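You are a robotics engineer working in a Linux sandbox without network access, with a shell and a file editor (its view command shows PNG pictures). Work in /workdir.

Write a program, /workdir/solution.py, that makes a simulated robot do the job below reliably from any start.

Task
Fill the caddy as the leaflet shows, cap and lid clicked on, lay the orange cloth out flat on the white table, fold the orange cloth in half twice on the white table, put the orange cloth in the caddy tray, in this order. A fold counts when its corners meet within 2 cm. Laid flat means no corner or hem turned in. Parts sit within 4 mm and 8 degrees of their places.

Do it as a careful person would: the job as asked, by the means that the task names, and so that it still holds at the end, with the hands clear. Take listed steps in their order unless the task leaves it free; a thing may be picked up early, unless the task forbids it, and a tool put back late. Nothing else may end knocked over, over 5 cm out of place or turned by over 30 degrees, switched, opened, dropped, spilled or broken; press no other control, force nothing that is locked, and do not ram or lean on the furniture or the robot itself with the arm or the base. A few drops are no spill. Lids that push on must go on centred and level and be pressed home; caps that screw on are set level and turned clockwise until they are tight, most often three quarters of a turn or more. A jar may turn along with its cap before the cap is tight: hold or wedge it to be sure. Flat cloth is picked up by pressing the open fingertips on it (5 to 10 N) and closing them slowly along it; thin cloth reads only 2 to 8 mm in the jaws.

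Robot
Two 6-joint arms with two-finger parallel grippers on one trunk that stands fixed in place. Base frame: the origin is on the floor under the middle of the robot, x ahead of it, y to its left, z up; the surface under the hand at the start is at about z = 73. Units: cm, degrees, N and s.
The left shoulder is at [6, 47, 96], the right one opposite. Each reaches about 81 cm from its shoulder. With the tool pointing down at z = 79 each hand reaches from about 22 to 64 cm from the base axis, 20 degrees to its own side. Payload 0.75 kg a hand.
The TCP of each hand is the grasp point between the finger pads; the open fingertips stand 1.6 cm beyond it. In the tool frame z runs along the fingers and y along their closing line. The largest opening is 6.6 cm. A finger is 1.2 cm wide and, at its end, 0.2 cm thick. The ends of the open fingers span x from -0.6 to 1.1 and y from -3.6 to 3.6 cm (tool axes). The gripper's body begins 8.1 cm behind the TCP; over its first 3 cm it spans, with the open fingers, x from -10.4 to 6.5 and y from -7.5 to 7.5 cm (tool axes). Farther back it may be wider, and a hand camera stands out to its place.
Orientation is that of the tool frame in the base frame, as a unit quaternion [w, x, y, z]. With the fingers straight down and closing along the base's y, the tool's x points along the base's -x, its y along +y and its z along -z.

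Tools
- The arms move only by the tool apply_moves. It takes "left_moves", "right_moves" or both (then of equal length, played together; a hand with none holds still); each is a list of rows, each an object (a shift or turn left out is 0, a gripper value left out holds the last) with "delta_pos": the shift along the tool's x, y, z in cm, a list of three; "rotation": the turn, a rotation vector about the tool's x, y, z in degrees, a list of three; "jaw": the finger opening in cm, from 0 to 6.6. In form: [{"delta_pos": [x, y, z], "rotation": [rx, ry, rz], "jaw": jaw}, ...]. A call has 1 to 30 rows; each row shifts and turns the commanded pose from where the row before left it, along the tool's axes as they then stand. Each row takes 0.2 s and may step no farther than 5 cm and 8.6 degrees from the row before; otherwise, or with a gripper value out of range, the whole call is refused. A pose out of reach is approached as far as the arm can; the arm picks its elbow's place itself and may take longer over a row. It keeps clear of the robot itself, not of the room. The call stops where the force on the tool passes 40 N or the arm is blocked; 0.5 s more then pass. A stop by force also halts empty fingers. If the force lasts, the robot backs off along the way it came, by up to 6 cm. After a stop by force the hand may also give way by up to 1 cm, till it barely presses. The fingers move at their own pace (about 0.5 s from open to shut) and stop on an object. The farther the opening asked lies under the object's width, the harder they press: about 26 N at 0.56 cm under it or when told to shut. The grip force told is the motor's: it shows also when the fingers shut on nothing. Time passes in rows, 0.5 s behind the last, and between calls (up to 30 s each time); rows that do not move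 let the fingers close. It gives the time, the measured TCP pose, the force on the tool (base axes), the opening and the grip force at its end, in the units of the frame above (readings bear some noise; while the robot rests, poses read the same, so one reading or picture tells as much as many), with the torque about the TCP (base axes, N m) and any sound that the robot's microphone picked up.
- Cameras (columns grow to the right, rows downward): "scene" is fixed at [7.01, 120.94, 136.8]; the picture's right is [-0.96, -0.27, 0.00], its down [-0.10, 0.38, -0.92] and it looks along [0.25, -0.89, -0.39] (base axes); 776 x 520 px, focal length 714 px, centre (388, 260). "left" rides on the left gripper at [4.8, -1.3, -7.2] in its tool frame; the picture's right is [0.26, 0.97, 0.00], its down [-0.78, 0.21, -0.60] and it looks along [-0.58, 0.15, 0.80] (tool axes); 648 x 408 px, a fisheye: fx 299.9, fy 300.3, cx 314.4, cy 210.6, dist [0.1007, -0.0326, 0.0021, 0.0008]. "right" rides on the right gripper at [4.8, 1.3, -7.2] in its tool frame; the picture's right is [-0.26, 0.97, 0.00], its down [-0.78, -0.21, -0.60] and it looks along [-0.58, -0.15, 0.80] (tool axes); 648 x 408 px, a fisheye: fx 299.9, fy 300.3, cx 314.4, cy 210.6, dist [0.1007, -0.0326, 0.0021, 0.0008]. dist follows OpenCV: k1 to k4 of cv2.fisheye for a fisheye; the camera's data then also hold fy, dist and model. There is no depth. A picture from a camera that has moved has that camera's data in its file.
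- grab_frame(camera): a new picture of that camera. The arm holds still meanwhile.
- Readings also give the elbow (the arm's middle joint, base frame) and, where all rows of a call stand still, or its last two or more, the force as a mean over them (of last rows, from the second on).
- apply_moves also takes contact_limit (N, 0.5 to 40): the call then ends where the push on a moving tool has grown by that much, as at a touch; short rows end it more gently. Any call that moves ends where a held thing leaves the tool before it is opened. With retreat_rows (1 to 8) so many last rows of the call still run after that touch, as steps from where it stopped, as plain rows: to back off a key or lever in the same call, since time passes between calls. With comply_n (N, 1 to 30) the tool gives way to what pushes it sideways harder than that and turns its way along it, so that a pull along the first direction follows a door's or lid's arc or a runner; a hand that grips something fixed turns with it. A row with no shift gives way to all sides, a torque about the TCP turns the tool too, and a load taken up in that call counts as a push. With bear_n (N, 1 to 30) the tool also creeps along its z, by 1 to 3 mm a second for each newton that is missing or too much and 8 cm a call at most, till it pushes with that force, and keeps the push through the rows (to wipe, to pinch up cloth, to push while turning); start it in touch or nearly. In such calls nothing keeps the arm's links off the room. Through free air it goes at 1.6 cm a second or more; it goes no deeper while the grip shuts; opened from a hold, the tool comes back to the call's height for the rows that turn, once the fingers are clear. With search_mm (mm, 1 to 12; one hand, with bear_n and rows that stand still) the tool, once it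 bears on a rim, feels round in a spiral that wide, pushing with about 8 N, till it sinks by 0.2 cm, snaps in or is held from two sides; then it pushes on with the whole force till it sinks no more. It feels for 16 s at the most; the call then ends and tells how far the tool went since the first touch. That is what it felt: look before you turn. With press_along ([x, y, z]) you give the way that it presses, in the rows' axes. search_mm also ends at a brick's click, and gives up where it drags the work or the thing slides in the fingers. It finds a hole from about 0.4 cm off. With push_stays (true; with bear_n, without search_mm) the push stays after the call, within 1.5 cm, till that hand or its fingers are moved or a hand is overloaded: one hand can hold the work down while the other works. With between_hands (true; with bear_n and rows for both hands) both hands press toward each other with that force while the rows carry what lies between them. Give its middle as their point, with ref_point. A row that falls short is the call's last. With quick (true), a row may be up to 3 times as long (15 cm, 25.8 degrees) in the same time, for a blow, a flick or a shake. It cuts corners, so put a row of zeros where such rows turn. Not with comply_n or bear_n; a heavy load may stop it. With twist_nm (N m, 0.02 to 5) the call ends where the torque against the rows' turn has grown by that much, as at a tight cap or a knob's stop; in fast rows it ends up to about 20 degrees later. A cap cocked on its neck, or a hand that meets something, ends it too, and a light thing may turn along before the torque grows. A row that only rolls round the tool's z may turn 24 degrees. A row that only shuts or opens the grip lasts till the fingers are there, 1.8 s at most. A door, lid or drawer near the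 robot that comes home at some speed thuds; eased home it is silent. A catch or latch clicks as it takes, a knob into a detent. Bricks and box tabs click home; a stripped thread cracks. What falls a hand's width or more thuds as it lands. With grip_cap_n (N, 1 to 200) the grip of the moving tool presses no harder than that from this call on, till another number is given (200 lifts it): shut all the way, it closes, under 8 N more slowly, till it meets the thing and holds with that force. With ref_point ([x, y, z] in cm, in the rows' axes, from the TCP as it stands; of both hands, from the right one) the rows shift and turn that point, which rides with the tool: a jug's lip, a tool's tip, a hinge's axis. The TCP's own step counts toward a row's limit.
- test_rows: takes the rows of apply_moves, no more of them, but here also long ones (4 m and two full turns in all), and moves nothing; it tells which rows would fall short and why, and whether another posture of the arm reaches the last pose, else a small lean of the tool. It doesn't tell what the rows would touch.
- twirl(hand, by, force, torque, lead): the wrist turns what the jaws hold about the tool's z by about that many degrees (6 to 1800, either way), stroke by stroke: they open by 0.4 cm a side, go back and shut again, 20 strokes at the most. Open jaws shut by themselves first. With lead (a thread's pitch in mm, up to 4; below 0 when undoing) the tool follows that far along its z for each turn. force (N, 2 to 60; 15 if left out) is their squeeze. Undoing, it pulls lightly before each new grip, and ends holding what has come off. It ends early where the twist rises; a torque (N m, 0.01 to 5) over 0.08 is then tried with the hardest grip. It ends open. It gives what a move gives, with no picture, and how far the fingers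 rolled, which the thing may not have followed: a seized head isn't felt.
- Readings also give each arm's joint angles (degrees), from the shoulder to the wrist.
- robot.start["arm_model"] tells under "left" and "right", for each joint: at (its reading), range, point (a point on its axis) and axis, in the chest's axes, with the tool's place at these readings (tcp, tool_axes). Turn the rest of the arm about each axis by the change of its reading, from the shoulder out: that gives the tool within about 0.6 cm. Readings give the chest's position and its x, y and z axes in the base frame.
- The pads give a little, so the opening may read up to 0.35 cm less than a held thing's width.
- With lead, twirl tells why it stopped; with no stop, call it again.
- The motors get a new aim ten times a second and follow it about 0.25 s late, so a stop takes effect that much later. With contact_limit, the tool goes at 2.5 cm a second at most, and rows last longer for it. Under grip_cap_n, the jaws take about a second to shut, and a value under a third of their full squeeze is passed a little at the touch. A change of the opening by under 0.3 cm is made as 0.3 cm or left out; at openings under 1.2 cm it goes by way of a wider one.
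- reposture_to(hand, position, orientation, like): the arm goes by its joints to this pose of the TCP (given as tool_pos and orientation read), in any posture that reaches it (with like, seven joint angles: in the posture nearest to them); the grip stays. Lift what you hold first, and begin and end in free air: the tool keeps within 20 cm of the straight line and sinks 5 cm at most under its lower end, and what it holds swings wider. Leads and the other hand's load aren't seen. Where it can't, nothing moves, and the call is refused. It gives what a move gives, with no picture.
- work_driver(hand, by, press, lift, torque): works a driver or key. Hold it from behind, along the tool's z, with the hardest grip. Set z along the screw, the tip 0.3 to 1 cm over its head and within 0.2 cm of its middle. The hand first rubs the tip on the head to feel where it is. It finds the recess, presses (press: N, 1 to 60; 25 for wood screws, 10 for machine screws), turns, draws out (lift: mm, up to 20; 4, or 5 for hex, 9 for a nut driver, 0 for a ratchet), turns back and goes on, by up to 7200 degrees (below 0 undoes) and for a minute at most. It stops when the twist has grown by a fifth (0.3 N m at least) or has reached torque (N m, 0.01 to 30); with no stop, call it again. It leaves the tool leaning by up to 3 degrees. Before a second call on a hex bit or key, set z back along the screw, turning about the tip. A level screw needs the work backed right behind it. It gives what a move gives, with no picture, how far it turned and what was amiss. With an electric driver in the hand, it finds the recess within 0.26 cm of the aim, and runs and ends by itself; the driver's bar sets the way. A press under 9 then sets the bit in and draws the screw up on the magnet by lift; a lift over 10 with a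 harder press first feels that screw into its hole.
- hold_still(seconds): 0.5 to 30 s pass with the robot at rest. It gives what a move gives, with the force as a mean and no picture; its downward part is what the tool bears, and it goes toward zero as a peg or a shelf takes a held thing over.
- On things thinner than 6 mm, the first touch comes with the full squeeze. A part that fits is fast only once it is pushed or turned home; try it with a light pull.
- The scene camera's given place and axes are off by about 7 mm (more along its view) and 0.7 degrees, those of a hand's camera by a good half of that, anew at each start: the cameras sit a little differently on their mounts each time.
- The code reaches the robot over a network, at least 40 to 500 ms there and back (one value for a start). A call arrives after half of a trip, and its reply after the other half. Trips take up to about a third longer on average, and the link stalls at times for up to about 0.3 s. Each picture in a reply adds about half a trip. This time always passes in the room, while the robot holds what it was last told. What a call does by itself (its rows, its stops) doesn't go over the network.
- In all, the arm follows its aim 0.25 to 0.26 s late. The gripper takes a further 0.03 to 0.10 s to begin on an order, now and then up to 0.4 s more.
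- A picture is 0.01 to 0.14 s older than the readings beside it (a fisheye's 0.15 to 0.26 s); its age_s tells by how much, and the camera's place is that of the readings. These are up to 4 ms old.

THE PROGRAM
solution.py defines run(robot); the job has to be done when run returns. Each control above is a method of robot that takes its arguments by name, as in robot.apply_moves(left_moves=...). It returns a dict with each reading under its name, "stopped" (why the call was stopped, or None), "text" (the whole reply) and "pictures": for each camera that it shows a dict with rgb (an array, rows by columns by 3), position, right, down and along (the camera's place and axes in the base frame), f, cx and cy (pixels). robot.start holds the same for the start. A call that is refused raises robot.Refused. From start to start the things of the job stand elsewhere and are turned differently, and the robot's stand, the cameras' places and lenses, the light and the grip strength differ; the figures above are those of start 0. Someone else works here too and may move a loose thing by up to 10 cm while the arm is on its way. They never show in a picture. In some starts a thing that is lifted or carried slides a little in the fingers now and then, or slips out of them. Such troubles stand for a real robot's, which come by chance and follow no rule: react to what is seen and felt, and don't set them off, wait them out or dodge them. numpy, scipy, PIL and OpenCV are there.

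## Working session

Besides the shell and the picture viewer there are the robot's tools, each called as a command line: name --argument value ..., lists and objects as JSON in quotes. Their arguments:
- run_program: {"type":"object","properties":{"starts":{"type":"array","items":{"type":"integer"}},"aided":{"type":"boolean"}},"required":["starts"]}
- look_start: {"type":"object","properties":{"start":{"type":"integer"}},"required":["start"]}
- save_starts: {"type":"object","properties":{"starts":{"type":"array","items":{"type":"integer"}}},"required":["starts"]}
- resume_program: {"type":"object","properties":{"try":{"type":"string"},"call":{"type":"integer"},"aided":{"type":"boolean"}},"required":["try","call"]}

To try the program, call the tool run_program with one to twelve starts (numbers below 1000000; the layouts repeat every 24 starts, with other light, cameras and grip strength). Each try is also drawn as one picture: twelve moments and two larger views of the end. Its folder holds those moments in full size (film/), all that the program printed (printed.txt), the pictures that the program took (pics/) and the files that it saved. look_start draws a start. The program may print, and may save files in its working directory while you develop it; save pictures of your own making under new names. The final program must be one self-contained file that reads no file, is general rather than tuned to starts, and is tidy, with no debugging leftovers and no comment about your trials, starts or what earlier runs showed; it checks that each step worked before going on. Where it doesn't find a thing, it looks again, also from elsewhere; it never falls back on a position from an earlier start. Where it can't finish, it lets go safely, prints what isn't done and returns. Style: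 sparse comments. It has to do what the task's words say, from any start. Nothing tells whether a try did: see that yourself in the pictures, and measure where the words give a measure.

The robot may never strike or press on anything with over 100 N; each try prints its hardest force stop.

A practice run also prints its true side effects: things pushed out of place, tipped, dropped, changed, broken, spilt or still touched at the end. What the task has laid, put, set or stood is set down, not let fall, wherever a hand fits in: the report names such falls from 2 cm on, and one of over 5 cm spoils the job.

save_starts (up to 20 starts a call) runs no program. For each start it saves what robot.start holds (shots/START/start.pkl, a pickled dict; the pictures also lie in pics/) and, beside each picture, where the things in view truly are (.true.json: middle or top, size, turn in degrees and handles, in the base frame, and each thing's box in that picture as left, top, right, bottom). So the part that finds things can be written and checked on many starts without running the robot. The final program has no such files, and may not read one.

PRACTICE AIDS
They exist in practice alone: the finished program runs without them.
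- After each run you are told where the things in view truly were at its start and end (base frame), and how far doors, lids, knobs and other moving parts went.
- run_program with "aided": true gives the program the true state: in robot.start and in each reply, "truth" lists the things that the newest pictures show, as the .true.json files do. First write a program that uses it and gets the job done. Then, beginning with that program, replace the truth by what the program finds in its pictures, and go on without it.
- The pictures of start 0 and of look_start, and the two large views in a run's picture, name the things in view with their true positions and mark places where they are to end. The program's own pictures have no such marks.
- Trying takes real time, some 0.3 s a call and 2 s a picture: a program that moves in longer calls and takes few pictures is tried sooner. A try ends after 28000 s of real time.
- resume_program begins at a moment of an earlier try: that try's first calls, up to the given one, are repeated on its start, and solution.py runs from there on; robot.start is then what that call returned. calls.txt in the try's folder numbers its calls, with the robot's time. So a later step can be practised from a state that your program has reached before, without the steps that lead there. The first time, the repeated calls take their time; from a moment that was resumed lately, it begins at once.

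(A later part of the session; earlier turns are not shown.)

```bash
cd /workdir && cat src/a_core.py src/b_view.py src/c_models.py
```

```text
import itertools
import math

import cv2
import numpy as np
from scipy import ndimage
from scipy.optimize import least_squares
from scipy.spatial.transform import Rotation

UP = np.array([0.0, 0.0, 1.0])
TABLE = 73.0
UPPER_ARM, FOREARM, HAND, LOWEST_RISE = 30.59, 30.0, 19.97, 8.7


class Trouble(Exception):
    """A step that cannot be finished."""


def vec(*a):
    return np.array(a, float)


def norm(v):
    return float(np.linalg.norm(v))


def unit(v):
    return np.asarray(v, float) / max(norm(v), 1e-9)


def capped(v, length):
    return unit(v) * min(norm(v), length)


def at(xy, z):
    return vec(xy[0], xy[1], z)


def wrap(a, period=360.0):
    return (a + period / 2) % period - period / 2


def heading(v):
    return math.degrees(math.atan2(v[1], v[0]))


def toward(angle):
    return vec(math.cos(math.radians(angle)), math.sin(math.radians(angle)))


def turn(rotvec_deg):
    return Rotation.from_rotvec(np.radians(rotvec_deg)).as_matrix()


def turn_of(matrix):
    return np.degrees(Rotation.from_matrix(matrix).as_rotvec())


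def tipped(tilt):
    return turn([tilt[1], -tilt[0], 0])


def attitude(yaw, tilt=(0, 0)):
    """Tool axes. The camera looks toward yaw; the fingers are tipped toward tilt, by its length in degrees."""
    return tipped(tilt) @ turn([0, 0, yaw]) @ np.diag([-1.0, 1.0, -1.0])


def angles_of(R):
    tilt = math.degrees(math.acos(np.clip(-R[2, 2], -1, 1))) * unit(R[:2, 2])
    return heading(-(tipped(tilt).T @ R)[:, 0]), tilt


def pose(p, yaw, tilt=(0, 0)):
    """A hand's pose as six numbers that may be interpolated."""
    return np.r_[p, yaw, tilt].astype(float)


def axes(q):
    return attitude(q[3], q[4:])


# ---------------------------------------------------------------- pictures

COLOURS = {'red': (3, 9, 0.35), 'orange': (23.5, 9, 0.33), 'yellow': (52, 8, 0.45), 'blue': (209, 12, 0.33),
           'purple': (275, 20, 0.25)}  # hue, its tolerance, least saturation


class View:
    """A picture and the pose of the camera that took it."""

    def __init__(self, picture):
        self.rgb = cv2.GaussianBlur(np.asarray(picture['rgb'], np.float32), (0, 0), 0.8)
        self.grey = self.rgb.mean(2)
        u, _, vt = np.linalg.svd(np.column_stack([picture['right'], picture['down'], picture['along']]))
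        self.R, self.p = u @ vt, vec(*picture['position'])
        self.focal = vec(picture['f'], picture.get('fy', picture['f']))
        self.centre = vec(picture['cx'], picture['cy'])
        self.angle = np.linspace(0, 1.5, 600)
        if picture.get('model') == 'fisheye':
            self.radius = self.angle * np.polyval(np.r_[np.ravel(picture['dist'])[::-1], 1], self.angle ** 2)
        else:
            self.radius = np.tan(self.angle)
        rows, cols = np.indices(self.grey.shape)
        self.clear = np.hypot((cols - self.centre[0]) / self.focal[0], (rows - self.centre[1]) / self.focal[1]) < 1.08
        self.clear[:2] = self.clear[-2:] = self.clear[:, :2] = self.clear[:, -2:] = False
        px = self.rgb[::4, ::4][self.clear[::4, ::4]]
        plain = np.ptp(px, axis=1) < 0.35 * px.max(1) + 1
        px = px[plain] if plain.sum() > 200 else px
        self.white = np.median(px[px.mean(1) >= np.percentile(px.mean(1), 70)], 0) + 1
        self.hsv = cv2.cvtColor((self.rgb / self.white).astype(np.float32), cv2.COLOR_RGB2HSV)

    def tint(self, colour):
        """How strongly each pixel shows a colour."""
        if colour == 'white':
            return 0.5 * (1 - self.hsv[..., 1]) * self.hsv[..., 2]
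        hue, tolerance, _ = COLOURS[colour]
        off = np.abs(wrap(self.hsv[..., 0] - hue)) / tolerance
        return self.hsv[..., 1] * self.hsv[..., 2] * np.clip(2 - off, 0, 1)

    def mask(self, colour):
        hue, tolerance, least = COLOURS[colour]
        h, s, v = np.moveaxis(self.hsv, -1, 0)
        return (np.abs(wrap(h - hue)) < tolerance) & (s > least) & (s * v > 0.07)

    def image_of(self, local):
        r = np.hypot(local[..., 0], local[..., 1]) + 1e-9
        scale = np.interp(np.arctan2(r, local[..., 2]), self.angle, self.radius) / r
        return self.centre + self.focal * local[..., :2] * scale[..., None]

    def pixels(self, points):
        return self.image_of((np.asarray(points, float) - self.p) @ self.R)

    def rays(self, pixels):
        q = (np.asarray(pixels, float) - self.centre) / self.focal
        r = np.hypot(q[..., 0], q[..., 1]) + 1e-9
        angle = np.interp(r, self.radius, self.angle)
        return np.concatenate([q * (np.sin(angle) / r)[..., None], np.cos(angle)[..., None]], -1) @ self.R.T

    def on_level(self, pixels, z):
        d = self.rays(pixels)
        return self.p + d * ((z - self.p[2]) / np.minimum(d[..., 2], -1e-3))[..., None]

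    def sees(self, pixels):
        return sample(self.clear.view(np.uint8), pixels, cv2.INTER_NEAREST) > 0


def sample(image, pixels, mode=cv2.INTER_LINEAR):
    q = np.asarray(pixels, np.float32)
    flat = q.reshape(-1, 2)
    padded = np.zeros((max(1, -(-len(flat) // 256)) * 256, 2), np.float32)
    padded[:len(flat)] = flat
    out = cv2.remap(image, padded.reshape(-1, 256, 2), None, mode)
    return out.reshape(-1, *image.shape[2:])[:len(flat)].reshape(q.shape[:-1] + image.shape[2:])


def segment(a, b, step):
    """Points along a line, each with a close neighbour that gives its direction."""
    a, b = np.asarray(a, float), np.asarray(b, float)
    n = max(2, int(norm(b - a) / step))
    points = a + np.outer((np.arange(n) + 0.5) / n, b - a)
    return np.stack([points, points + 0.01 * unit(b - a)], 1)


def arc(centre, radius, start=0.0, end=2 * math.pi, n=48):
    a = (start + (end - start) * (np.arange(n) + 0.5) / n)[:, None] + vec(0, 0.01 * np.sign(end - start))
    return centre + radius * np.stack([np.cos(a), np.sin(a), 0 * a], -1)


def normals_of(pairs):
    t = pairs[:, 1] - pairs[:, 0]
    return np.column_stack([t[:, 1], -t[:, 0]]) / (np.linalg.norm(t, axis=1, keepdims=True) + 1e-12)


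def nearest_edges(image, pixels, normals, signs, reach, least):
    """Offset along each normal to the best step of the given sign, and whether there is one."""
    steps = np.arange(-reach - 2, reach + 3)
    profile = sample(image, pixels[:, None] + steps[None, :, None] * normals[:, None])
    slope = (profile[:, 2:] - profile[:, :-2]) * np.reshape(signs, (-1, 1))
    left, mid, right = slope[:, :-2], slope[:, 1:-1], slope[:, 2:]
    steps = steps[2:-2]
    peaks = np.where((mid >= left) & (mid > right) & (mid > least), np.sqrt(np.abs(mid)), 0)
    peaks = peaks * np.exp(-0.5 * (steps / (0.6 * reach + 0.5)) ** 2)
    k, rows = peaks.argmax(1), np.arange(len(pixels))
    a, b, c = left[rows, k], mid[rows, k], right[rows, k]
    return steps[k] + np.clip(0.5 * (c - a) / np.maximum(2 * b - a - c, 1e-6), -0.5, 0.5), peaks[rows, k] > 0


def fit_edges(image, edges, x, prior, reaches, least):
    """Fits parameters x so that a model's edges lie on the picture's.

    edges(x) gives the signs of the edges in view and a function from parameters to their pixel pairs.
    prior is (mean, spread) of x. Gives x, the share of edge points that fit, and their number.
    """
    x = np.array(x, float)
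    mean, spread = (np.asarray(a, float) for a in prior)
    share, count = 0.0, 0
    for reach in reaches:
        signs, place = edges(x)
        if len(signs) < 8:
            return x, 0.0, 0
        pairs = place(x)
        base, normals = pairs[:, 0], normals_of(pairs)
        offset, found = nearest_edges(image, base, normals, signs, reach, least)
        jac = np.column_stack([((place(x + 1e-3 * e)[:, 0] - base) * normals).sum(1) / 1e-3 for e in np.eye(len(x))])
        step, miss = np.zeros(len(x)), offset
        for width in (reach, 0.5 * reach, 0.3 * reach, 0.2 * reach + 0.2):
            w = found / (1 + (miss / width) ** 2) ** 2 / (0.15 * reach + 0.7) ** 2
            step = np.linalg.solve(jac.T @ (w[:, None] * jac) + np.diag(spread ** -2),
                                   jac.T @ (w * offset) + (mean - x) * spread ** -2)
            miss = offset - jac @ step
        x = x + step
        count = int((found & (np.abs(miss) < 1.2)).sum())
        share = count / len(signs)
    return x, share, count


# ---------------------------------------------------------------- the hand as its camera sees it

PAD = vec(0.33, 0.0, 1.66)
BLADE = [(0.83, 0, 1.66), (0.83, 0.22, 1.66), (-0.16, 0, 1.66), (-0.16, 0.22, 1.66), (1.48, 1.55, -1.5),
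         (-1.81, 0.46, -3), (2.06, 2.72, -4.3), (2.06, 0.8, -4.3), (-3, 0.9, -6.4), (0, 0.9, -7), (0, 3, -7)]
KNUCKLE = [(x, y, z) for y in (0.6, 2.9) for x, z in
           ((2.1, -4.3), (2.6, -4.4), (2.9, -4.75), (3.0, -5.2), (2.9, -5.6), (2.1, -8), (1, -7.5), (1.3, -4.8))]


class Mount:
    """Where a hand's camera sits in the tool frame, measured on the fingers in its picture."""

    def __init__(self, side):
        s = 1 if side == 'left' else -1
        self.told_p = vec(4.84, -1.27 * s, -7.25)
        self.told_R = turn([0, 0, -14.94 * s]) @ np.array([[0, -0.8013, -0.5982], [1, 0, 0], [0, -0.5982, 0.8013]])
        self.told_R = Rotation.from_matrix(self.told_R).as_matrix()
        self.p, self.R, self.share = self.told_p, self.told_R, 0.6

    def measure(self, view, gap):
        pairs, signs = [], []
        for s in (-1, 1):
            a, a2, b, _, d, c = (np.array(BLADE[:6]) + [0, gap / 2, 0]) * [1, s, 1]
            for piece in (segment(a, b, 0.1)[1:-1], segment(b, c, 0.25)[1:], segment(d, a2, 0.18)[:-1]):
                pairs.append(piece)
                signs += [-s] * len(piece)
        pairs, signs = np.concatenate(pairs), np.array(signs)

        def place(x):
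            return view.image_of((pairs - self.told_p - x[:3]) @ (turn(x[3:]) @ self.told_R))

        def contrast(x):
            q = place(x)
            n = 3 * normals_of(q) * signs[:, None]
            return np.clip(sample(shade, q[:, 0] + n) - sample(shade, q[:, 0] - n), -0.2, 0.8).mean()

        shade, span = np.log(view.grey + 8), np.arange(-1.0, 1.01, 0.1)
        first = max((vec(dx, dy, dz, 0, 0, 0) for dx in span for dy in span for dz in (-0.5, 0, 0.5)), key=contrast)
        x, share, _ = fit_edges(view.grey, lambda x: (signs, place), first, (np.zeros(6), [0.3] * 6), (8, 5, 3, 2), 8)
        if share > self.share:
            self.p, self.R, self.share = self.told_p + x[:3], turn(x[3:]) @ self.told_R, share

    def fingers(self, view, gap):
        mask = np.zeros(view.grey.shape, np.uint8)
        for s in (-1, 1):
            for body in (BLADE, KNUCKLE):
                corners = (np.array(body) + [0, gap / 2, 0]) * [1, s, 1]
                points = (corners[:, None] + corners[None]).reshape(-1, 3) / 2
                cv2.fillConvexPoly(mask, cv2.convexHull(np.int32(view.image_of((points - self.p) @ self.R))), 1)
        return cv2.dilate(mask, np.ones((7, 7), np.uint8)) > 0


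# ---------------------------------------------------------------- the caddy (origin: under the tray's middle)

FAR = 24


class Caddy:
    HALF, WALL, HEIGHT, FLOOR, END = 9.43, 0.45, 2.17, 0.5, 15.18
    SOCKETS = {'tin': (12.28, -5.8, 2.23, 2.67, 1.7), 'brush': (12.28, 0.0, 0.68, 1.12, 3.6),
               'spray': (12.28, 5.97, 1.62, 2.05, 3.6)}

    def __init__(self, xy=(0, 0), yaw=0.0):
        self.origin, self.R = at(xy, TABLE), turn([0, 0, yaw])
        h, i = self.HALF, self.HALF - self.WALL
        self.boxes = [((-h, -h, 0), (h, h, self.FLOOR), 0.36), ((h, -h, 0), (self.END, h, self.FLOOR), 0.3)]
        for lo, hi in (((-h, -h), (-i, h)), ((i, -h), (h, h)), ((-h, -h), (h, -i)), ((-h, i), (h, h))):
            self.boxes.append(((*lo, 0), (*hi, self.HEIGHT), 0.42))
        pieces = []
        for half in (h, i):
            corners = [(-half, -half), (half, -half), (half, half), (-half, half)]
            pieces += [segment(at(corners[k - 1], self.HEIGHT), at(corners[k], self.HEIGHT), 0.45) for k in range(4)]
        plate = [(h, -h), (self.END, -h), (self.END, h), (h, h)]
        pieces += [segment(at(plate[k], self.FLOOR), at(plate[k + 1], self.FLOOR), 0.45) for k in range(3)]
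        foot = [(self.END, h), (-h, h), (-h, -h), (self.END, -h)]
        pieces += [segment(at(foot[k], 0.02), at(foot[k + 1], 0.02), 0.45) for k in range(3)]
        for x, y, inner, outer, top in self.SOCKETS.values():
            pieces += [arc(vec(x, y, top), r, n=int(16 + 12 * r)) for r in (inner, outer)]
        self.pairs = np.concatenate(pieces)

    @property
    def yaw(self):
        return heading(self.R[:, 0])

    def world(self, points):
        return self.origin + np.asarray(points, float) @ self.R.T

    def local(self, points):
        return (np.asarray(points, float) - self.origin) @ self.R

    def place_of(self, part, height):
        return self.world([*self.SOCKETS[part.socket][:2], height])

    def cast(self, eye, rays):
        """Range and rough brightness of what each ray meets."""
        far, shade = np.full(len(rays), 1e3), np.ones(len(rays))

        def meet(t, valid, value):
            nearer = valid & (t > 0) & (t < far)
            far[nearer] = t[nearer]
            shade[nearer] = np.broadcast_to(value, t.shape)[nearer]

        rays = np.where(np.abs(rays) < 1e-9, 1e-9, rays)
        for lo, hi, top_shade in self.boxes:
            a, b = (np.array(lo) - eye) / rays, (np.array(hi) - eye) / rays
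            enter = np.minimum(a, b)
            meet(enter.max(1), enter.max(1) < np.maximum(a, b).min(1), np.where(enter.argmax(1) == 2, top_shade, 0.2))
        for x, y, inner, outer, top in self.SOCKETS.values():
            o, d = eye[:2] - (x, y), rays[:, :2]
            t = (top - eye[2]) / rays[:, 2]
            r = np.linalg.norm(o + d * t[:, None], axis=1)
            meet(t, (r > inner) & (r < outer), 0.42)
            dd, od = (d * d).sum(1), d @ o
            for radius, sign in ((outer, -1), (inner, 1)):
                root = od ** 2 - dd * (o @ o - radius ** 2)
                t = (-od + sign * np.sqrt(np.abs(root))) / dd
                z = eye[2] + t * rays[:, 2]
                meet(t, (root > 0) & (z > 0) & (z < top), 0.2)
        return far, shade

    def edges_seen(self, view):
        """Indices of the edge points in view, and whether each gets brighter or darker along its normal."""
        q = view.pixels(self.world(self.pairs))
        eye, n = self.local(view.p), normals_of(q)
        to_points = self.pairs[:, 0] - eye
        reach = np.linalg.norm(to_points, axis=1)
        shown = (self.cast(eye, to_points / reach[:, None])[0] > reach - 0.15) & view.sees(q[:, 0])
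        before, after = (self.cast(eye, view.rays(q[:, 0] + s * n) @ self.R)[1] for s in (-1.0, 1.0))
        keep = np.flatnonzero(shown & (np.abs(after - before) > np.where(reach < FAR, 0.1, 0.4)))
        return keep, np.sign(after - before)[keep]

    def locate(self, view, slack, tilt=1.0, guesses=1):
        """Moves the view's pose till the caddy's edges fit.

        Gives the share of the edge points that fit, and their number.
        """
        R0, p0, pivot = view.R, view.p, view.reading[0]
        points = self.world(self.pairs)

        def placed(x):
            E = turn(x[3:])
            return E @ R0, pivot + E @ (p0 - pivot) + x[:3]

        def image(x, keep):
            R, p = placed(x)
            return view.image_of((points[keep] - p) @ R)

        def edges(x):
            view.R, view.p = placed(x)
            keep, signs = self.edges_seen(view)
            return signs, lambda x: image(x, keep)

        keep, signs = (a[::2] for a in self.edges_seen(view))
        if len(keep) < 20:
            return 0.0, 0
        shade = np.log(view.grey + 10)
        slopes = np.dstack([np.clip(cv2.Sobel(shade, -1, *d) / 4, -0.15, 0.15) for d in ((1, 0), (0, 1))])
        slopes = cv2.GaussianBlur(slopes * view.clear[..., None], (0, 0), 0.8)
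        span = np.arange(-slack, slack + 0.01, max(0.08, slack / 16))
        shifts = np.stack(np.meshgrid(span, span), -1).reshape(-1, 2)
        tips = [(0, 0)] + [tuple(tilt * toward(a)) for a in range(0, 360, 60) if guesses > 1]
        starts = []
        for tip in tips:
            for dz in np.linspace(-0.5, 0.5, 3) * slack:
                for spin in np.linspace(-2, 2, 3 if tilt < 2 else 5) * tilt:
                    x = vec(0, 0, dz, *tip, spin)
                    q = image(x, keep)
                    drift = np.stack([(image(x + 0.1 * e, keep) - q)[:, 0] / 0.1 for e in np.eye(6)[:2]])
                    met = sample(slopes, q[:, 0] + np.tensordot(shifts, drift, 1), cv2.INTER_NEAREST)
                    score = (met * (normals_of(q) * signs[:, None])).sum((1, 2))
                    starts.append((score.max(), x + np.r_[shifts[score.argmax()], 0, 0, 0, 0]))
        starts = [x for _, x in sorted(starts, key=lambda s: -s[0])[:guesses + 1]] + [np.zeros(6)]
        spread, root = vec(slack, slack, 0.6 * slack, tilt, tilt, tilt), np.sqrt(view.grey)
        fits = [fit_edges(root, edges, x, (np.zeros(6), spread), (7, 5, 4, 3, 2, 2), 0.15) for x in starts]
        x, share, count = max(fits, key=lambda fit: fit[2] - 2.5 * norm(fit[0] / spread) ** 2)
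        view.R, view.p = placed(x)
        return share, count

    def seen_in(self, view, slack, tilt, guesses=1):
        """The caddy where a view shows it, or None if it is not near its place."""
        R, p, seen = view.R, view.p, Caddy(self.origin, self.yaw)
        share, count = seen.locate(view, slack, tilt, guesses)
        E = R @ view.R.T
        seen.origin, seen.R, seen.share, seen.count = p + E @ (seen.origin - view.p), E @ seen.R, share, count
        view.R, view.p = R, p
        return seen if share > 0.45 and count > 50 else None

    @classmethod
    def guess(cls, view):
        """The dark oblong on the light table that looks most like the caddy."""
        cell = 0.5
        grid = np.stack(np.meshgrid(np.arange(15, 85, cell), np.arange(-75, 60, cell), indexing='ij'), -1)
        px = view.pixels(np.dstack([grid, np.full(grid.shape[:2], TABLE + 1.5)]))
        dark = np.where(sample(view.hsv[..., 2], px) < 0.52, 1.0, -1.0) * view.sees(px)
        offsets = np.stack(np.meshgrid(*[np.arange(-22, 22.1, cell)] * 2, indexing='ij'), -1)
        middle, best = vec((cls.END - cls.HALF) / 2, 0), (-1e9, None)
        for yaw in range(-40, 41, 8):
            spin = turn([0, 0, yaw])[:2, :2]
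            outside = (np.abs(offsets @ spin - middle) - vec((cls.END + cls.HALF) / 2, cls.HALF)).max(-1)
            score = cv2.filter2D(dark, -1, (outside < 0) - 2.0 * ((outside > 0.5) & (outside < 3)),
                                 borderType=cv2.BORDER_CONSTANT)
            if score.max() > best[0]:
                best = (score.max(), (grid.reshape(-1, 2)[score.argmax()], yaw))
        return cls(*best[1])


# ---------------------------------------------------------------- the round parts

def frame_along(axis):
    side = unit(np.cross(vec(0.1, 1, 0), axis))
    return np.column_stack([side, np.cross(axis, side), axis])


class Part:
    """A round part, known by its coloured bands: (colour, radius, from, to, coloured on top too)."""

    def __init__(self, name, radius, height, grip, bands, socket, entry, seat, foot=0.0):
        """grip: the fingertips' height on it; entry and seat: its height as it enters its place, and in it."""
        self.name, self.radius, self.height, self.grip, self.bands = name, radius, height, grip, bands
        self.socket, self.entry, self.seat, self.foot = socket, entry, seat, foot
        self.opening = min(6.6, 2 * radius + 2.6)
        self.base, self.placed = None, False

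    def balls(self):
        r = max(self.radius, 0.9)
        if self.height < 2 * r:
            return [(*(self.base + at((r - 0.6) * toward(a), self.height - 0.6)), 0.7) for a in range(0, 360, 30)]
        return [(*(self.base + z * UP), r) for z in np.linspace(r, self.height - 0.7 * r, 8)]

    def hide(self, view, base, axis, low=0.0):
        ends = [arc(z * UP, self.radius + 0.15, n=16)[:, 0] for z in np.linspace(low, self.height, 4)]
        hull = cv2.convexHull(np.int32(view.pixels(base + np.concatenate(ends) @ frame_along(axis).T)))
        view.clear = view.clear & (cv2.fillConvexPoly(np.zeros(view.grey.shape, np.uint8), hull, 1) == 0)

    @staticmethod
    def outline(band, base, axis, eye):
        _, r, low, high, solid = band
        F = frame_along(axis)
        eye = (eye - base) @ F
        mid, half = math.atan2(eye[1], eye[0]), math.acos(min(1.0, r / max(norm(eye[:2]), 1e-6)))
        sides = [[vec(r * math.cos(a), r * math.sin(a), z) for z in (low, high)] for a in (mid + half, mid - half)]
        n = int(8 + 8 * r)
        pieces = [arc(low * UP, r, mid - half, mid + half, n)]
        if high > low:
            pieces.append(segment(*sides[0], 0.25))
        pieces.append(arc(high * UP, r, mid + half, mid - half + 2 * math.pi * solid, n + n // 2 * solid))
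        if high > low:
            pieces.append(segment(*sides[1][::-1], 0.25))
        return np.concatenate(pieces)

    def drawn(self, view, band, base, axis):
        return view.pixels(base + self.outline(band, base, axis, view.p) @ frame_along(axis).T)

    def match(self, view, mask, base, axis=UP, band=None):
        """Pixels where the colour is as foreseen, and pixels where it is or should be."""
        q = self.drawn(view, band or self.bands[0], base, axis)[:, 0]
        pad = int(3 + 0.15 * np.ptp(q, axis=0).min())
        lo = np.maximum(q.min(0).astype(int) - pad, 0)
        hi = np.minimum(q.max(0).astype(int) + pad + 1, mask.shape[::-1])
        if (hi - lo).min() < 2:
            return 0, 0
        window = np.s_[lo[1]:hi[1], lo[0]:hi[0]]
        shape = np.zeros(mask[window].shape, np.uint8)
        cv2.fillPoly(shape, [np.int32((q - lo) * 8)], 1, 8, 3)
        around = (cv2.dilate(shape, np.ones((2 * pad + 1,) * 2, np.uint8)) > 0) & view.clear[window]
        return int((mask[window] & around & (shape > 0)).sum()), int(((mask[window] | (shape > 0)) & around).sum())

    def fit(self, view, base, axis, spread, frame=np.eye(3), bands=None):
        """Fits the part near a given pose. spread: how far it may shift and turn about the frame's axes.

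        Gives its base, its axis and the share of its outline that fits.
        """
        bands, spread = bands or self.bands, np.asarray(spread, float)
        middle = (bands[0][2] + bands[0][3]) / 2
        pivot, rows = base + middle * axis, view.grey.shape[0]
        mask = view.mask(bands[0][0])

        def placed(x):
            new_axis = turn(frame @ x[3:]) @ axis
            return pivot + frame @ x[:3] - middle * new_axis, new_axis

        def overlap(x):
            both, either = self.match(view, mask, *placed(x), bands[0])
            return both / (either + 20) - 0.004 * ((x / spread) ** 2).sum()

        def edges(x):
            at_base, at_axis = placed(x)
            pairs = [self.outline(band, at_base, at_axis, view.p) for band in bands]
            layer = np.concatenate([np.full(len(p), k * rows) for k, p in enumerate(pairs)])
            pairs = np.concatenate(pairs)

            def image(x):
                b, a = placed(x)
                return view.pixels(b + pairs @ frame_along(a).T)

            keep = view.sees(image(x)[:, 0])
            return np.ones(keep.sum()), lambda x: (image(x) + layer[:, None, None] * vec(0, 1))[keep]

        x = np.zeros(6)
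        best = overlap(x)
        for size in (1.0, 0.5, 0.25, 0.12):
            for _ in range(5):
                steps = [x + s * size * spread * e for e in np.eye(6)[spread > 0.11] for s in (-1, 1)]
                scores = [overlap(step) for step in steps]
                if max(scores) <= best:
                    break
                best, x = max(scores), steps[int(np.argmax(scores))]
        layers = []
        for band in bands:
            tint = view.tint(band[0])
            shown = tint[view.mask(band[0])] if band[0] in COLOURS else np.zeros(0)
            layers.append(np.tanh(tint / (0.6 * np.median(shown) if len(shown) > 30 else 0.3)))
        x, share, count = fit_edges(np.vstack(layers), edges, x, (np.zeros(6), spread), (8, 6, 4, 3, 2), 0.06)
        return *placed(x), share if count >= 12 else 0.0

    def find(self, views, allowed):
        """Where the part stands on the table, by all views together, or None."""
        colour, r, low, high, _ = self.bands[0]
        masks = [view.mask(colour) & view.clear for view in views]
        best = (0.0, None)
        for view, mask in zip(views, masks):
            joined = cv2.morphologyEx(mask.view(np.uint8), cv2.MORPH_CLOSE, np.ones((3, 3), np.uint8))
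            _, _, stats, middles = cv2.connectedComponentsWithStats(joined)
            for area, middle in zip(stats[1:, 4], middles[1:]):
                base = at(view.on_level(middle, TABLE + self.foot + (low + high) / 2), TABLE + self.foot)
                if area < 25 or not allowed(base):
                    continue
                base, _, share = self.fit(view, base, UP, [0.8, 0.8, 0.1, 0.1, 0.1, 0.1])
                both, either = self.match(view, mask, base)
                score = both / (either + 40) * (0.5 + share)
                if score < 0.45:
                    continue
                for other, other_mask in zip(views, masks):
                    if other is not view:
                        near = [self.match(other, other_mask, base + 0.7 * vec(i, j, 0))
                                for i in (-1, 0, 1) for j in (-1, 0, 1)]
                        both, either = max(near, key=lambda m: m[0] / (m[1] + 40))
                        score += 0.5 * (both - 0.35 * either) / (either + 100)
                if score > max(best[0], 0.45):
                    best = (score, base)
        return best[1]


def make_parts():
    """The parts in the leaflet's order."""
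    return [Part('tin', 2.15, 3.7, 1.9, [('yellow', 1.94, 3.7, 3.7, True), ('purple', 2.15, 1.1, 2.55, False)], 'tin', 1.7, 0.55),
            Part('lid', 2.4, 1.3, 0.35, [('purple', 2.4, 0.0, 1.3, True)], 'tin', 4.25, 3.45),
            Part('brush', 0.6, 11.0, 4.6, [('red', 0.62, 1.8, 7.1, False)], 'brush', 3.6, 0.55, foot=0.6),
            Part('spray', 1.55, 9.6, 4.4, [('blue', 1.55, 4.0, 7.0, False)], 'spray', 3.6, 0.55),
            Part('cap', 1.5, 3.0, 0.9, [('blue', 1.5, 0.0, 3.0, True)], 'spray', 10.15, 7.9)]
```

```bash
cd /workdir && cat src/d_arm.py src/e_cell.py
```

```text
# ---------------------------------------------------------------- the arms

def raised(q, by):
    return q + vec(0, 0, by, 0, 0, 0)


def tip_of(q):
    return q[:3] + axes(q) @ PAD


def tip_pose(p, yaw, tilt=(0, 0)):
    return pose(p - attitude(yaw, tilt) @ PAD, yaw, tilt)


def clearance(q, gap, balls):
    """Least distance from the hand at a pose to balls (x, y, z, radius)."""
    x, y, z = ((balls[:, :3] - q[:3]) @ axes(q)).T
    y, back = np.abs(y), np.clip(PAD[2] - z, 0, 7)

    def box(x0, x1, y0, y1, end):
        return np.linalg.norm([np.maximum(np.maximum(x0 - x, x - x1), 0), np.maximum(np.maximum(y0 - y, y - y1), 0),
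                               np.maximum(z - end, 0)], axis=0)

    fingers = box(-0.16 - 0.4 * back, 0.83 + 0.31 * back, gap / 2, gap / 2 + 0.25 + 0.41 * back, PAD[2])
    body = np.minimum.reduce([box(-3.5, 3.5, 0, 7.5, -8), box(-10.4, 0, 0, 3.2, -8), box(0, 6.5, 0, 3.2, -6.3)])
    return float((np.minimum(fingers, body) - balls[:, 3]).min())


def hand_balls(q):
    balls = np.array([(0, 0, -1, 2.8), (0, 0, -5.5, 4), (0, 5, -10, 3), (0, -5, -10, 3), (-7.5, 0, -11, 3.3),
                      (4, 0, -9, 2.8), (0, 0, -12, 4.5), (0, 0, -19, 4.5)])
    return np.column_stack([q[:3] + balls[:, :3] @ axes(q).T, balls[:, 3]])


class Arm:
    """One arm. Poses are true ones: the readings, corrected for the offsets of the joints."""
    PLAY = vec(0.28, 0.8, 0.4, 0.22, 0.17, 0.4)  # degrees by which friction lets each joint trail its command

    def __init__(self, rig, side):
        self.rig, self.side, self.sign = rig, side, 1 if side == 'left' else -1
        self.shoulder = vec(*rig.robot.start['arm_model'][side]['point'][1]) + rig.robot.start['chest position']
        self.mount = Mount(side)
        self.offsets, self.sag = np.zeros(6), vec(0, -0.4, 0, 0, 0, 0)
        self.read(rig.robot.start)
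        self.sync()

    def read(self, reply):
        w, x, y, z = reply[self.side + '_orientation']
        self.reading = vec(*reply[self.side + '_tool_pos']), Rotation.from_quat([x, y, z, w]).as_matrix()
        self.gap, self.force = reply[self.side + '_finger_gap'], vec(*reply[self.side + '_force'])

    def sync(self):
        self.command = self.reading

    def bound_drift(self):
        """In free air the command lies no farther from the reading than friction can hold the arm."""
        p, R = self.command
        self.command = self.reading[0] + np.clip(p - self.reading[0], (-0.7, -0.7, -0.6), (0.7, 0.7, 1.6)), R

    def links(self, p, R):
        """Wrist and elbow from the shoulder, and the axes of the six joints, with the tool at a pose."""
        wrist = p - HAND * R[:, 2] - self.shoulder
        out, side = unit(wrist[:2]), unit(vec(-wrist[1], wrist[0], 0))
        bent = math.degrees(math.acos(min(1.0, norm(wrist) / (UPPER_ARM + FOREARM))))
        r, z = UPPER_ARM * toward(heading((norm(wrist[:2]), wrist[2])) + bent)
        forearm = unit(wrist - at(r * out, z))
        return wrist, at(r * out, z), np.array([UP, side, side, forearm, unit(np.cross(forearm, R[:, 2])), R[:, 2]])

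    def levers(self, p, R):
        """The shift and the turn of the tool for a degree of each joint."""
        wrist, elbow, joints = self.links(p, R)
        arms = p - self.shoulder - np.array([0 * wrist, 0 * wrist, elbow, wrist, wrist, wrist])
        return np.hstack([np.radians(np.cross(joints, arms)), joints]).T

    def true(self, p, R):
        error = self.levers(p, R) @ self.offsets
        return p + error[:3], turn(error[3:]) @ R

    def told(self, q, rounds=3):
        """What the robot reads when the hand is truly at a pose."""
        goal = p, R = q[:3], axes(q)
        for _ in range(rounds):
            error = self.levers(p, R) @ self.offsets
            p, R = goal[0] - error[:3], turn(-error[3:]) @ goal[1]
        return p, R

    def as_pose(self, p, R):
        yaw, tilt = angles_of(R)
        return pose(p, self.yaw_at(p, yaw), tilt)

    @property
    def now(self):
        return self.as_pose(*self.true(*self.reading))

    @property
    def aim(self):
        return self.as_pose(*self.true(*self.command))

    @property
    def tip(self):
        return tip_of(self.now)

    def azimuth(self, p):
        return heading(p[:2] - self.shoulder[:2])

    def yaw_at(self, p, yaw):
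        return self.azimuth(p) + wrap(yaw - self.azimuth(p))

    def spare(self, q):
        """By about how many cm a pose lies within reach and within the wrist's ranges."""
        p, R = self.told(q, 1)
        wrist, _, (_, side, _, forearm, hinge, along) = self.links(p, R)
        bend, roll = (math.degrees(math.acos(np.clip(c, -1, 1))) for c in (forearm @ along, hinge @ side))
        yaw = q[3] - self.azimuth(q)
        spin = yaw + wrap(heading((hinge @ R[:, 1], -hinge @ R[:, 0])) - yaw)
        r, z = norm(wrist[:2]), wrist[2]
        outer = UPPER_ARM + FOREARM - norm(wrist)
        if heading((r, z)) < LOWEST_RISE and r > UPPER_ARM:
            outer = FOREARM - norm(vec(r, z) - UPPER_ARM * toward(LOWEST_RISE))
        return min(outer, norm(wrist) - 16, (bend - 15) / 5, (124 - bend) / 3, (140 - roll) / 8, (172 - abs(spin)) / 5)

    def eased(self, q, spare=1.0, most=70):
        """The pose, leaned outward about the fingertips as far as is needed to reach it."""
        tip, best = tip_of(q), (self.spare(q), q)
        for lean in np.arange(1.5, min(most, 38 + 3 * (tip[2] - TABLE)) - norm(q[4:]), 1.5):
            if best[0] >= spare:
                break
            leaned = tip_pose(tip, q[3], q[4:] + lean * toward(self.azimuth(tip)))
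            best = max(best, (self.spare(leaned), leaned), key=lambda option: option[0])
        return best[1]

    def tip_at(self, p, yaw=None, tilt=(0, 0)):
        return self.eased(tip_pose(p, self.azimuth(p) if yaw is None else self.yaw_at(p, yaw), tilt))

    def viewing(self, target, height, yaw, tilt=(0, 0)):
        """A pose that shows the target just short of the gap between the fingers, the camera so far above it."""
        R = attitude(yaw, tilt)
        ray = R @ self.mount.R @ vec(0, -0.25, 1)
        return pose(target + ray * height / ray[2] - R @ self.mount.p, yaw, tilt)

    def rows(self, poses, jaw=None):
        rows = []
        for q in poses:
            (p0, R0), (p, R) = self.command, self.told(q)
            shift, spin = capped((p - p0) @ R0, 4.98), capped(turn_of(R0.T @ R), 8.55)
            row = {'delta_pos': shift.tolist(), 'rotation': spin.tolist()}
            rows.append(row if jaw is None else dict(row, jaw=float(jaw)))
            self.command = p0 + R0 @ shift, R0 @ turn(spin)
        return rows

    def go(self, *way, **options):
        return self.rig.go({self: way}, **options)

    def fly(self, *way, **options):
        """A long move through free air; by the joints if the wrist cannot follow the straight way."""
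        stopped = self.go(*way, step=4.8, rest=1, **options)
        if stopped == 'out of reach':
            p, R = self.told(raised(way[-1], max(0, TABLE + 22 - way[-1][2])))
            try:
                self.read(self.rig.robot.reposture_to(hand=self.side, position=p.tolist(), like=[0, 20, 0, 80, 0, 80, 0],
                                                      orientation=np.roll(Rotation.from_matrix(R).as_quat(), 1).tolist()))
            except self.rig.robot.Refused:
                return stopped
            self.sync()
            stopped = self.go(way[-1], rest=1, **options)
        self.bound_drift()
        return stopped

    def joints_to(self, p, R):
        return np.linalg.solve(self.levers(*self.reading), np.r_[p - self.reading[0], turn_of(R @ self.reading[1].T)])

    def creep(self, q, step=0.4, free=True):
        """A short slow move in which each joint is given the lead that its friction and its load take up."""
        before, wanted = self.reading, self.joints_to(*self.told(q))
        lead = self.levers(*before) @ (self.sag + self.PLAY * np.clip(wanted / 0.1, -1, 1))
        stopped = self.go(*[self.as_pose(end[:3] + lead[:3], turn(lead[3:]) @ axes(end)) for end in (self.now, q)], step=step)
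        if free and not stopped:
            moved, lag = -self.joints_to(*before), self.joints_to(*self.command)
            self.sag += np.where(np.abs(moved) > 0.3, 0.6, 0) * (lag - self.PLAY * np.sign(moved) - self.sag)
            self.sag = np.clip(np.clip(self.sag, lag - self.PLAY, lag + self.PLAY), -1.1, 1.1)
        self.note_settle(tip_of(q) - self.tip, wanted)
        return stopped

    def settle(self, q, within, tries=3):
        for _ in range(tries):
            self.creep(q, max(0.3, norm(q[:3] - self.now[:3]) / 4))
            miss = tip_of(q) - self.tip
            if norm(miss[:2]) < within and abs(miss[2]) < 0.25:
                return

    def note_settle(self, *a):
        pass

    def jaw(self, opening, **options):
        return self.go(self.aim, jaw=opening, **options)

    def press(self, force, poses=(), rest=0, jaws=(), **options):
        """Bears down with a force: at rest, then through poses, then while the jaws move."""
        along = -axes(self.aim)[2]
        down = self.command[1] @ along
        rows = [{}] * rest + self.rows(poses) + [{'jaw': float(j), 'delta_pos': [0, 0, 0.002]} for j in jaws]
        stopped = self.rig.play({self: rows}, bear_n=force, press_along=along.tolist(), **options)
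        if not stopped:
            p, R = self.command
            self.command = p + down * ((self.reading[0] - p) @ down + 0.2 + force / 15), R
        return stopped

    def unload(self):
        """Ends a push: the stop at a touch makes the robot take the measured pose as its command."""
        self.rig.play({self: [{'delta_pos': (-0.3 * UP @ self.command[1]).tolist()}] * 8}, contact_limit=0.5)
        self.sync()

    def look(self):
        if self.gap > 2:
            self.bound_drift()
        return self.placed(View(self.rig.robot.grab_frame(camera=self.side)['pictures'][self.side]))

    def placed(self, view):
        if self.mount.share < 0.85 and self.gap > 6:
            self.mount.measure(view, self.gap)
        view.arm, view.reading, view.whole = self, self.reading, view.clear
        view.clear = view.clear & ~self.mount.fingers(view, self.gap)
        return self.reckon(view)

    def reckon(self, view, error=np.zeros(6)):
        """Sets a view's pose by the readings that it was taken at."""
        p, R = self.true(*view.reading)
        R = turn(error[3:]) @ R
        view.R, view.p = R @ self.mount.R, p + error[:3] + R @ self.mount.p
        return view

    def error_in(self, view):
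        """By how much the readings miss a view that was placed by the caddy."""
        R = view.R @ self.mount.R.T
        return np.r_[view.p - R @ self.mount.p - view.reading[0], turn_of(R @ view.reading[1].T)]


def in_steps(paths, cm, degrees):
    fine = {arm: path[:1] for arm, path in paths.items()}
    for goals in list(zip(*paths.values()))[1:]:
        spans = [goal - fine[arm][-1] for arm, goal in zip(paths, goals)]
        n = max(1, *(math.ceil(max(norm(s[:3]) / cm, norm(s[3:]) / degrees)) for s in spans))
        for arm, span in zip(paths, spans):
            fine[arm] += [fine[arm][-1] + span * k / n for k in range(1, n + 1)]
    return fine


class Rig:
    def __init__(self, robot):
        self.robot = robot
        self.left, self.right = Arm(self, 'left'), Arm(self, 'right')
        self.arms = (self.left, self.right)
        self.heard, self.clicked = '', False

    def go(self, ways, step=4.0, jaw=None, rest=0, **options):
        """Moves hands through equally many poses, in time with each other. Gives why it stopped, or None."""
        paths = in_steps({arm: [arm.aim, *way] for arm, way in ways.items()}, step, 7.0)
        paths = in_steps({arm: path[:1] + [arm.eased(q, 0.5) for q in path[1:]] for arm, path in paths.items()}, 4.9, 8.2)
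        return self.play({arm: arm.rows(path[1:] + [path[-1]] * rest, jaw) for arm, path in paths.items()}, **options)

    def play(self, rows, **options):
        self.heard = ''
        for k in range(0, max(map(len, rows.values())), 30):
            reply = self.robot.apply_moves(**{arm.side + '_moves': r[k:k + 30] for arm, r in rows.items()}, **options)
            self.heard += reply['text']
            self.clicked |= any(word in str(reply.get('heard')) for word in ('snap', 'click'))
            stopped = reply['stopped'] or ('out of reach' if 'out of reach' in reply['text'] else None)
            for arm in self.arms:
                arm.read(reply)
                if arm in rows and stopped:
                    arm.sync()
            if stopped:
                return stopped
        return None


# ---------------------------------------------------------------- the work place

BENCH = (16.5, 83.0)  # front edge and top of the robot's own stand


class Cell(Rig):
    """The arms, and the caddy by which their readings are corrected."""

    def __init__(self, robot):
        super().__init__(robot)
        self.caddy, self.parts, self.fixtures = None, make_parts(), np.zeros((0, 4))
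        self.views = [arm.placed(View(robot.start['pictures'][arm.side])) for arm in self.arms]

    def home(self, arm):
        return pose(arm.shoulder + vec(25, -3 * arm.sign, 4), 0)

    def park(self, *arms):
        ways = {arm: [raised(arm.aim, max(0, 92 - arm.aim[2])), self.home(arm)]
                for arm in arms if norm(arm.aim - self.home(arm)) > 3}
        if ways:
            self.go(ways, step=4.8)

    def look_from(self, arm, q, jaw=6.6):
        """A picture from high up, with the other arm out of the way."""
        self.park(*[other for other in self.arms if other is not arm and abs(other.now[1] - q[1]) < 45])
        arm.fly(raised(arm.aim, max(0, 92 - arm.aim[2])), arm.eased(q), jaw=jaw)
        return arm.look()

    def facing(self, arm, p, target):
        """A pose at p that has the target in the open part of the picture."""
        yaw = arm.azimuth(p) + np.clip(wrap(heading(target - p) - arm.azimuth(p)), -150, 150)
        lean = math.degrees(math.atan2(norm((target - p)[:2]) + 4.8, p[2] + 7.2 - target[2])) - 20
        return pose(p, yaw, np.clip(lean, -15, 45) * toward(yaw))

    def adjust(self, views):
        """Fits the caddy's place and the offsets of all joints to views that were each placed by the caddy."""
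        caddy, rows = self.caddy, views[0].grey.shape[0]
        usual = [np.linalg.inv(arm.levers(arm.shoulder + vec(42, 0, -8), attitude(0))) for arm in self.arms]

        def place(x):
            caddy.origin, caddy.R = at(x, TABLE), turn([0, 0, x[2]])
            errors = x[3:].reshape(-1, 6)
            for arm, to_joints, error in zip(self.arms, usual, errors):
                arm.offsets = to_joints @ error
            for view, error in zip(views, errors[2:]):
                view.arm.reckon(view, error)

        def edges(x):
            place(x)
            kept, signs = zip(*map(caddy.edges_seen, views))

            def image(x):
                place(x)
                return np.concatenate([view.pixels(caddy.world(caddy.pairs[keep])) + (0, k * rows)
                                       for k, (view, keep) in enumerate(zip(views, kept))])

            return np.concatenate(signs), image

        x = np.r_[caddy.origin[:2], caddy.yaw, np.zeros(12), np.ravel([view.arm.error_in(view) for view in views])]
        prior = np.r_[x[:3], 0 * x[3:]], np.r_[9, 9, 20, ([0.2] * 3 + [2] * 3) * 2, ([0.1] * 3 + [0.15] * 3) * len(views)]
        x, share, _ = fit_edges(np.vstack([view.grey for view in views]), edges, x, prior, (3, 5, 4, 3, 2, 2), 5)
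        place(x)
        self.fit_note = share, x
        return share > 0.7 and np.abs(x[15:]).max() < 0.6

    def sight(self, view, used):
        """Adds a view to those that the calibration rests on, if it shows the caddy."""
        caddy = self.caddy or Caddy.guess(view)
        share, count = caddy.locate(view.arm.reckon(view), 1.5 if used and view.arm is self.left else 3, 3.5, 8)
        if share > 0.65 and count > 80:
            self.caddy = caddy
            used.append(view)
            return self.adjust(used)
        return False

    def calibrate(self):
        for y in (-25, -40, -12):
            self.caddy, used = None, []
            if y != -25 or not self.sight(self.views[1], used):
                self.views.append(self.look_from(self.right, pose(vec(32, y, 108), 0)))
                if not self.sight(self.views[-1], used):
                    continue
            middle, good = self.caddy.world([2, 0, 0]), []
            for arm, p in ((self.right, middle + vec(-17, -11, 31)), (self.right, middle + vec(-8, 0, 21)),
                           (self.right, middle + vec(-17, 19, 29)), (self.left, vec(30, max(middle[1] + 22, -8), 102))):
                self.views.append(self.look_from(arm, self.facing(arm, p, middle)))
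                good.append(self.sight(self.views[-1], used))
            if good[-1] and len(used) > 3:
                for view in self.views:
                    view.arm.reckon(view)
                return
        raise Trouble('the cameras could not be set by the caddy')

    def set_caddy(self, caddy):
        self.caddy = caddy
        for part in self.parts:
            if part.placed:
                part.base = caddy.place_of(part, part.seat)

    def find_caddy(self, arm, hold=None):
        """Looks for the caddy from high up, wherever it stands now."""
        middle = self.caddy.world([2, 0, 0])
        for offset in ((-15, 0, 31), (-15, 12, 33), (-15, -12, 33)):
            view = self.look_from(arm, self.facing(arm, middle + offset, middle), None if hold else 6.6)
            if hold:
                hold.part.hide(view, *hold.world())
            seen = Caddy.guess(view).seen_in(view, 3, 2.5, 8)
            if seen and seen.share > 0.55:
                return self.set_caddy(Caddy(seen.origin, seen.yaw))
        raise Trouble('the caddy was not found')

    def obstacles(self, but=None):
        """What a hand may run into, as balls."""
        caddy, edge = self.caddy, Caddy.HALF - 0.2
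        balls = [(BENCH[0] - 2, y, BENCH[1] - 2, 4.5) for y in range(-60, 60, 2)]
        balls += [(*caddy.world([*p, 1.7]), 0.5) for u in np.linspace(-edge, edge, 20) for e in (-edge, edge)
                  for p in ((u, e), (e, u))]
        balls += [(*caddy.world([x + r * math.cos(a), y + r * math.sin(a), top - 0.4]), 0.4)
                  for x, y, _, r, top in Caddy.SOCKETS.values() for a in np.arange(0, 6.2, 0.5)]
        balls += [ball for part in self.parts if part is not but and part.base is not None for ball in part.balls()]
        return np.vstack([balls, self.fixtures])
```

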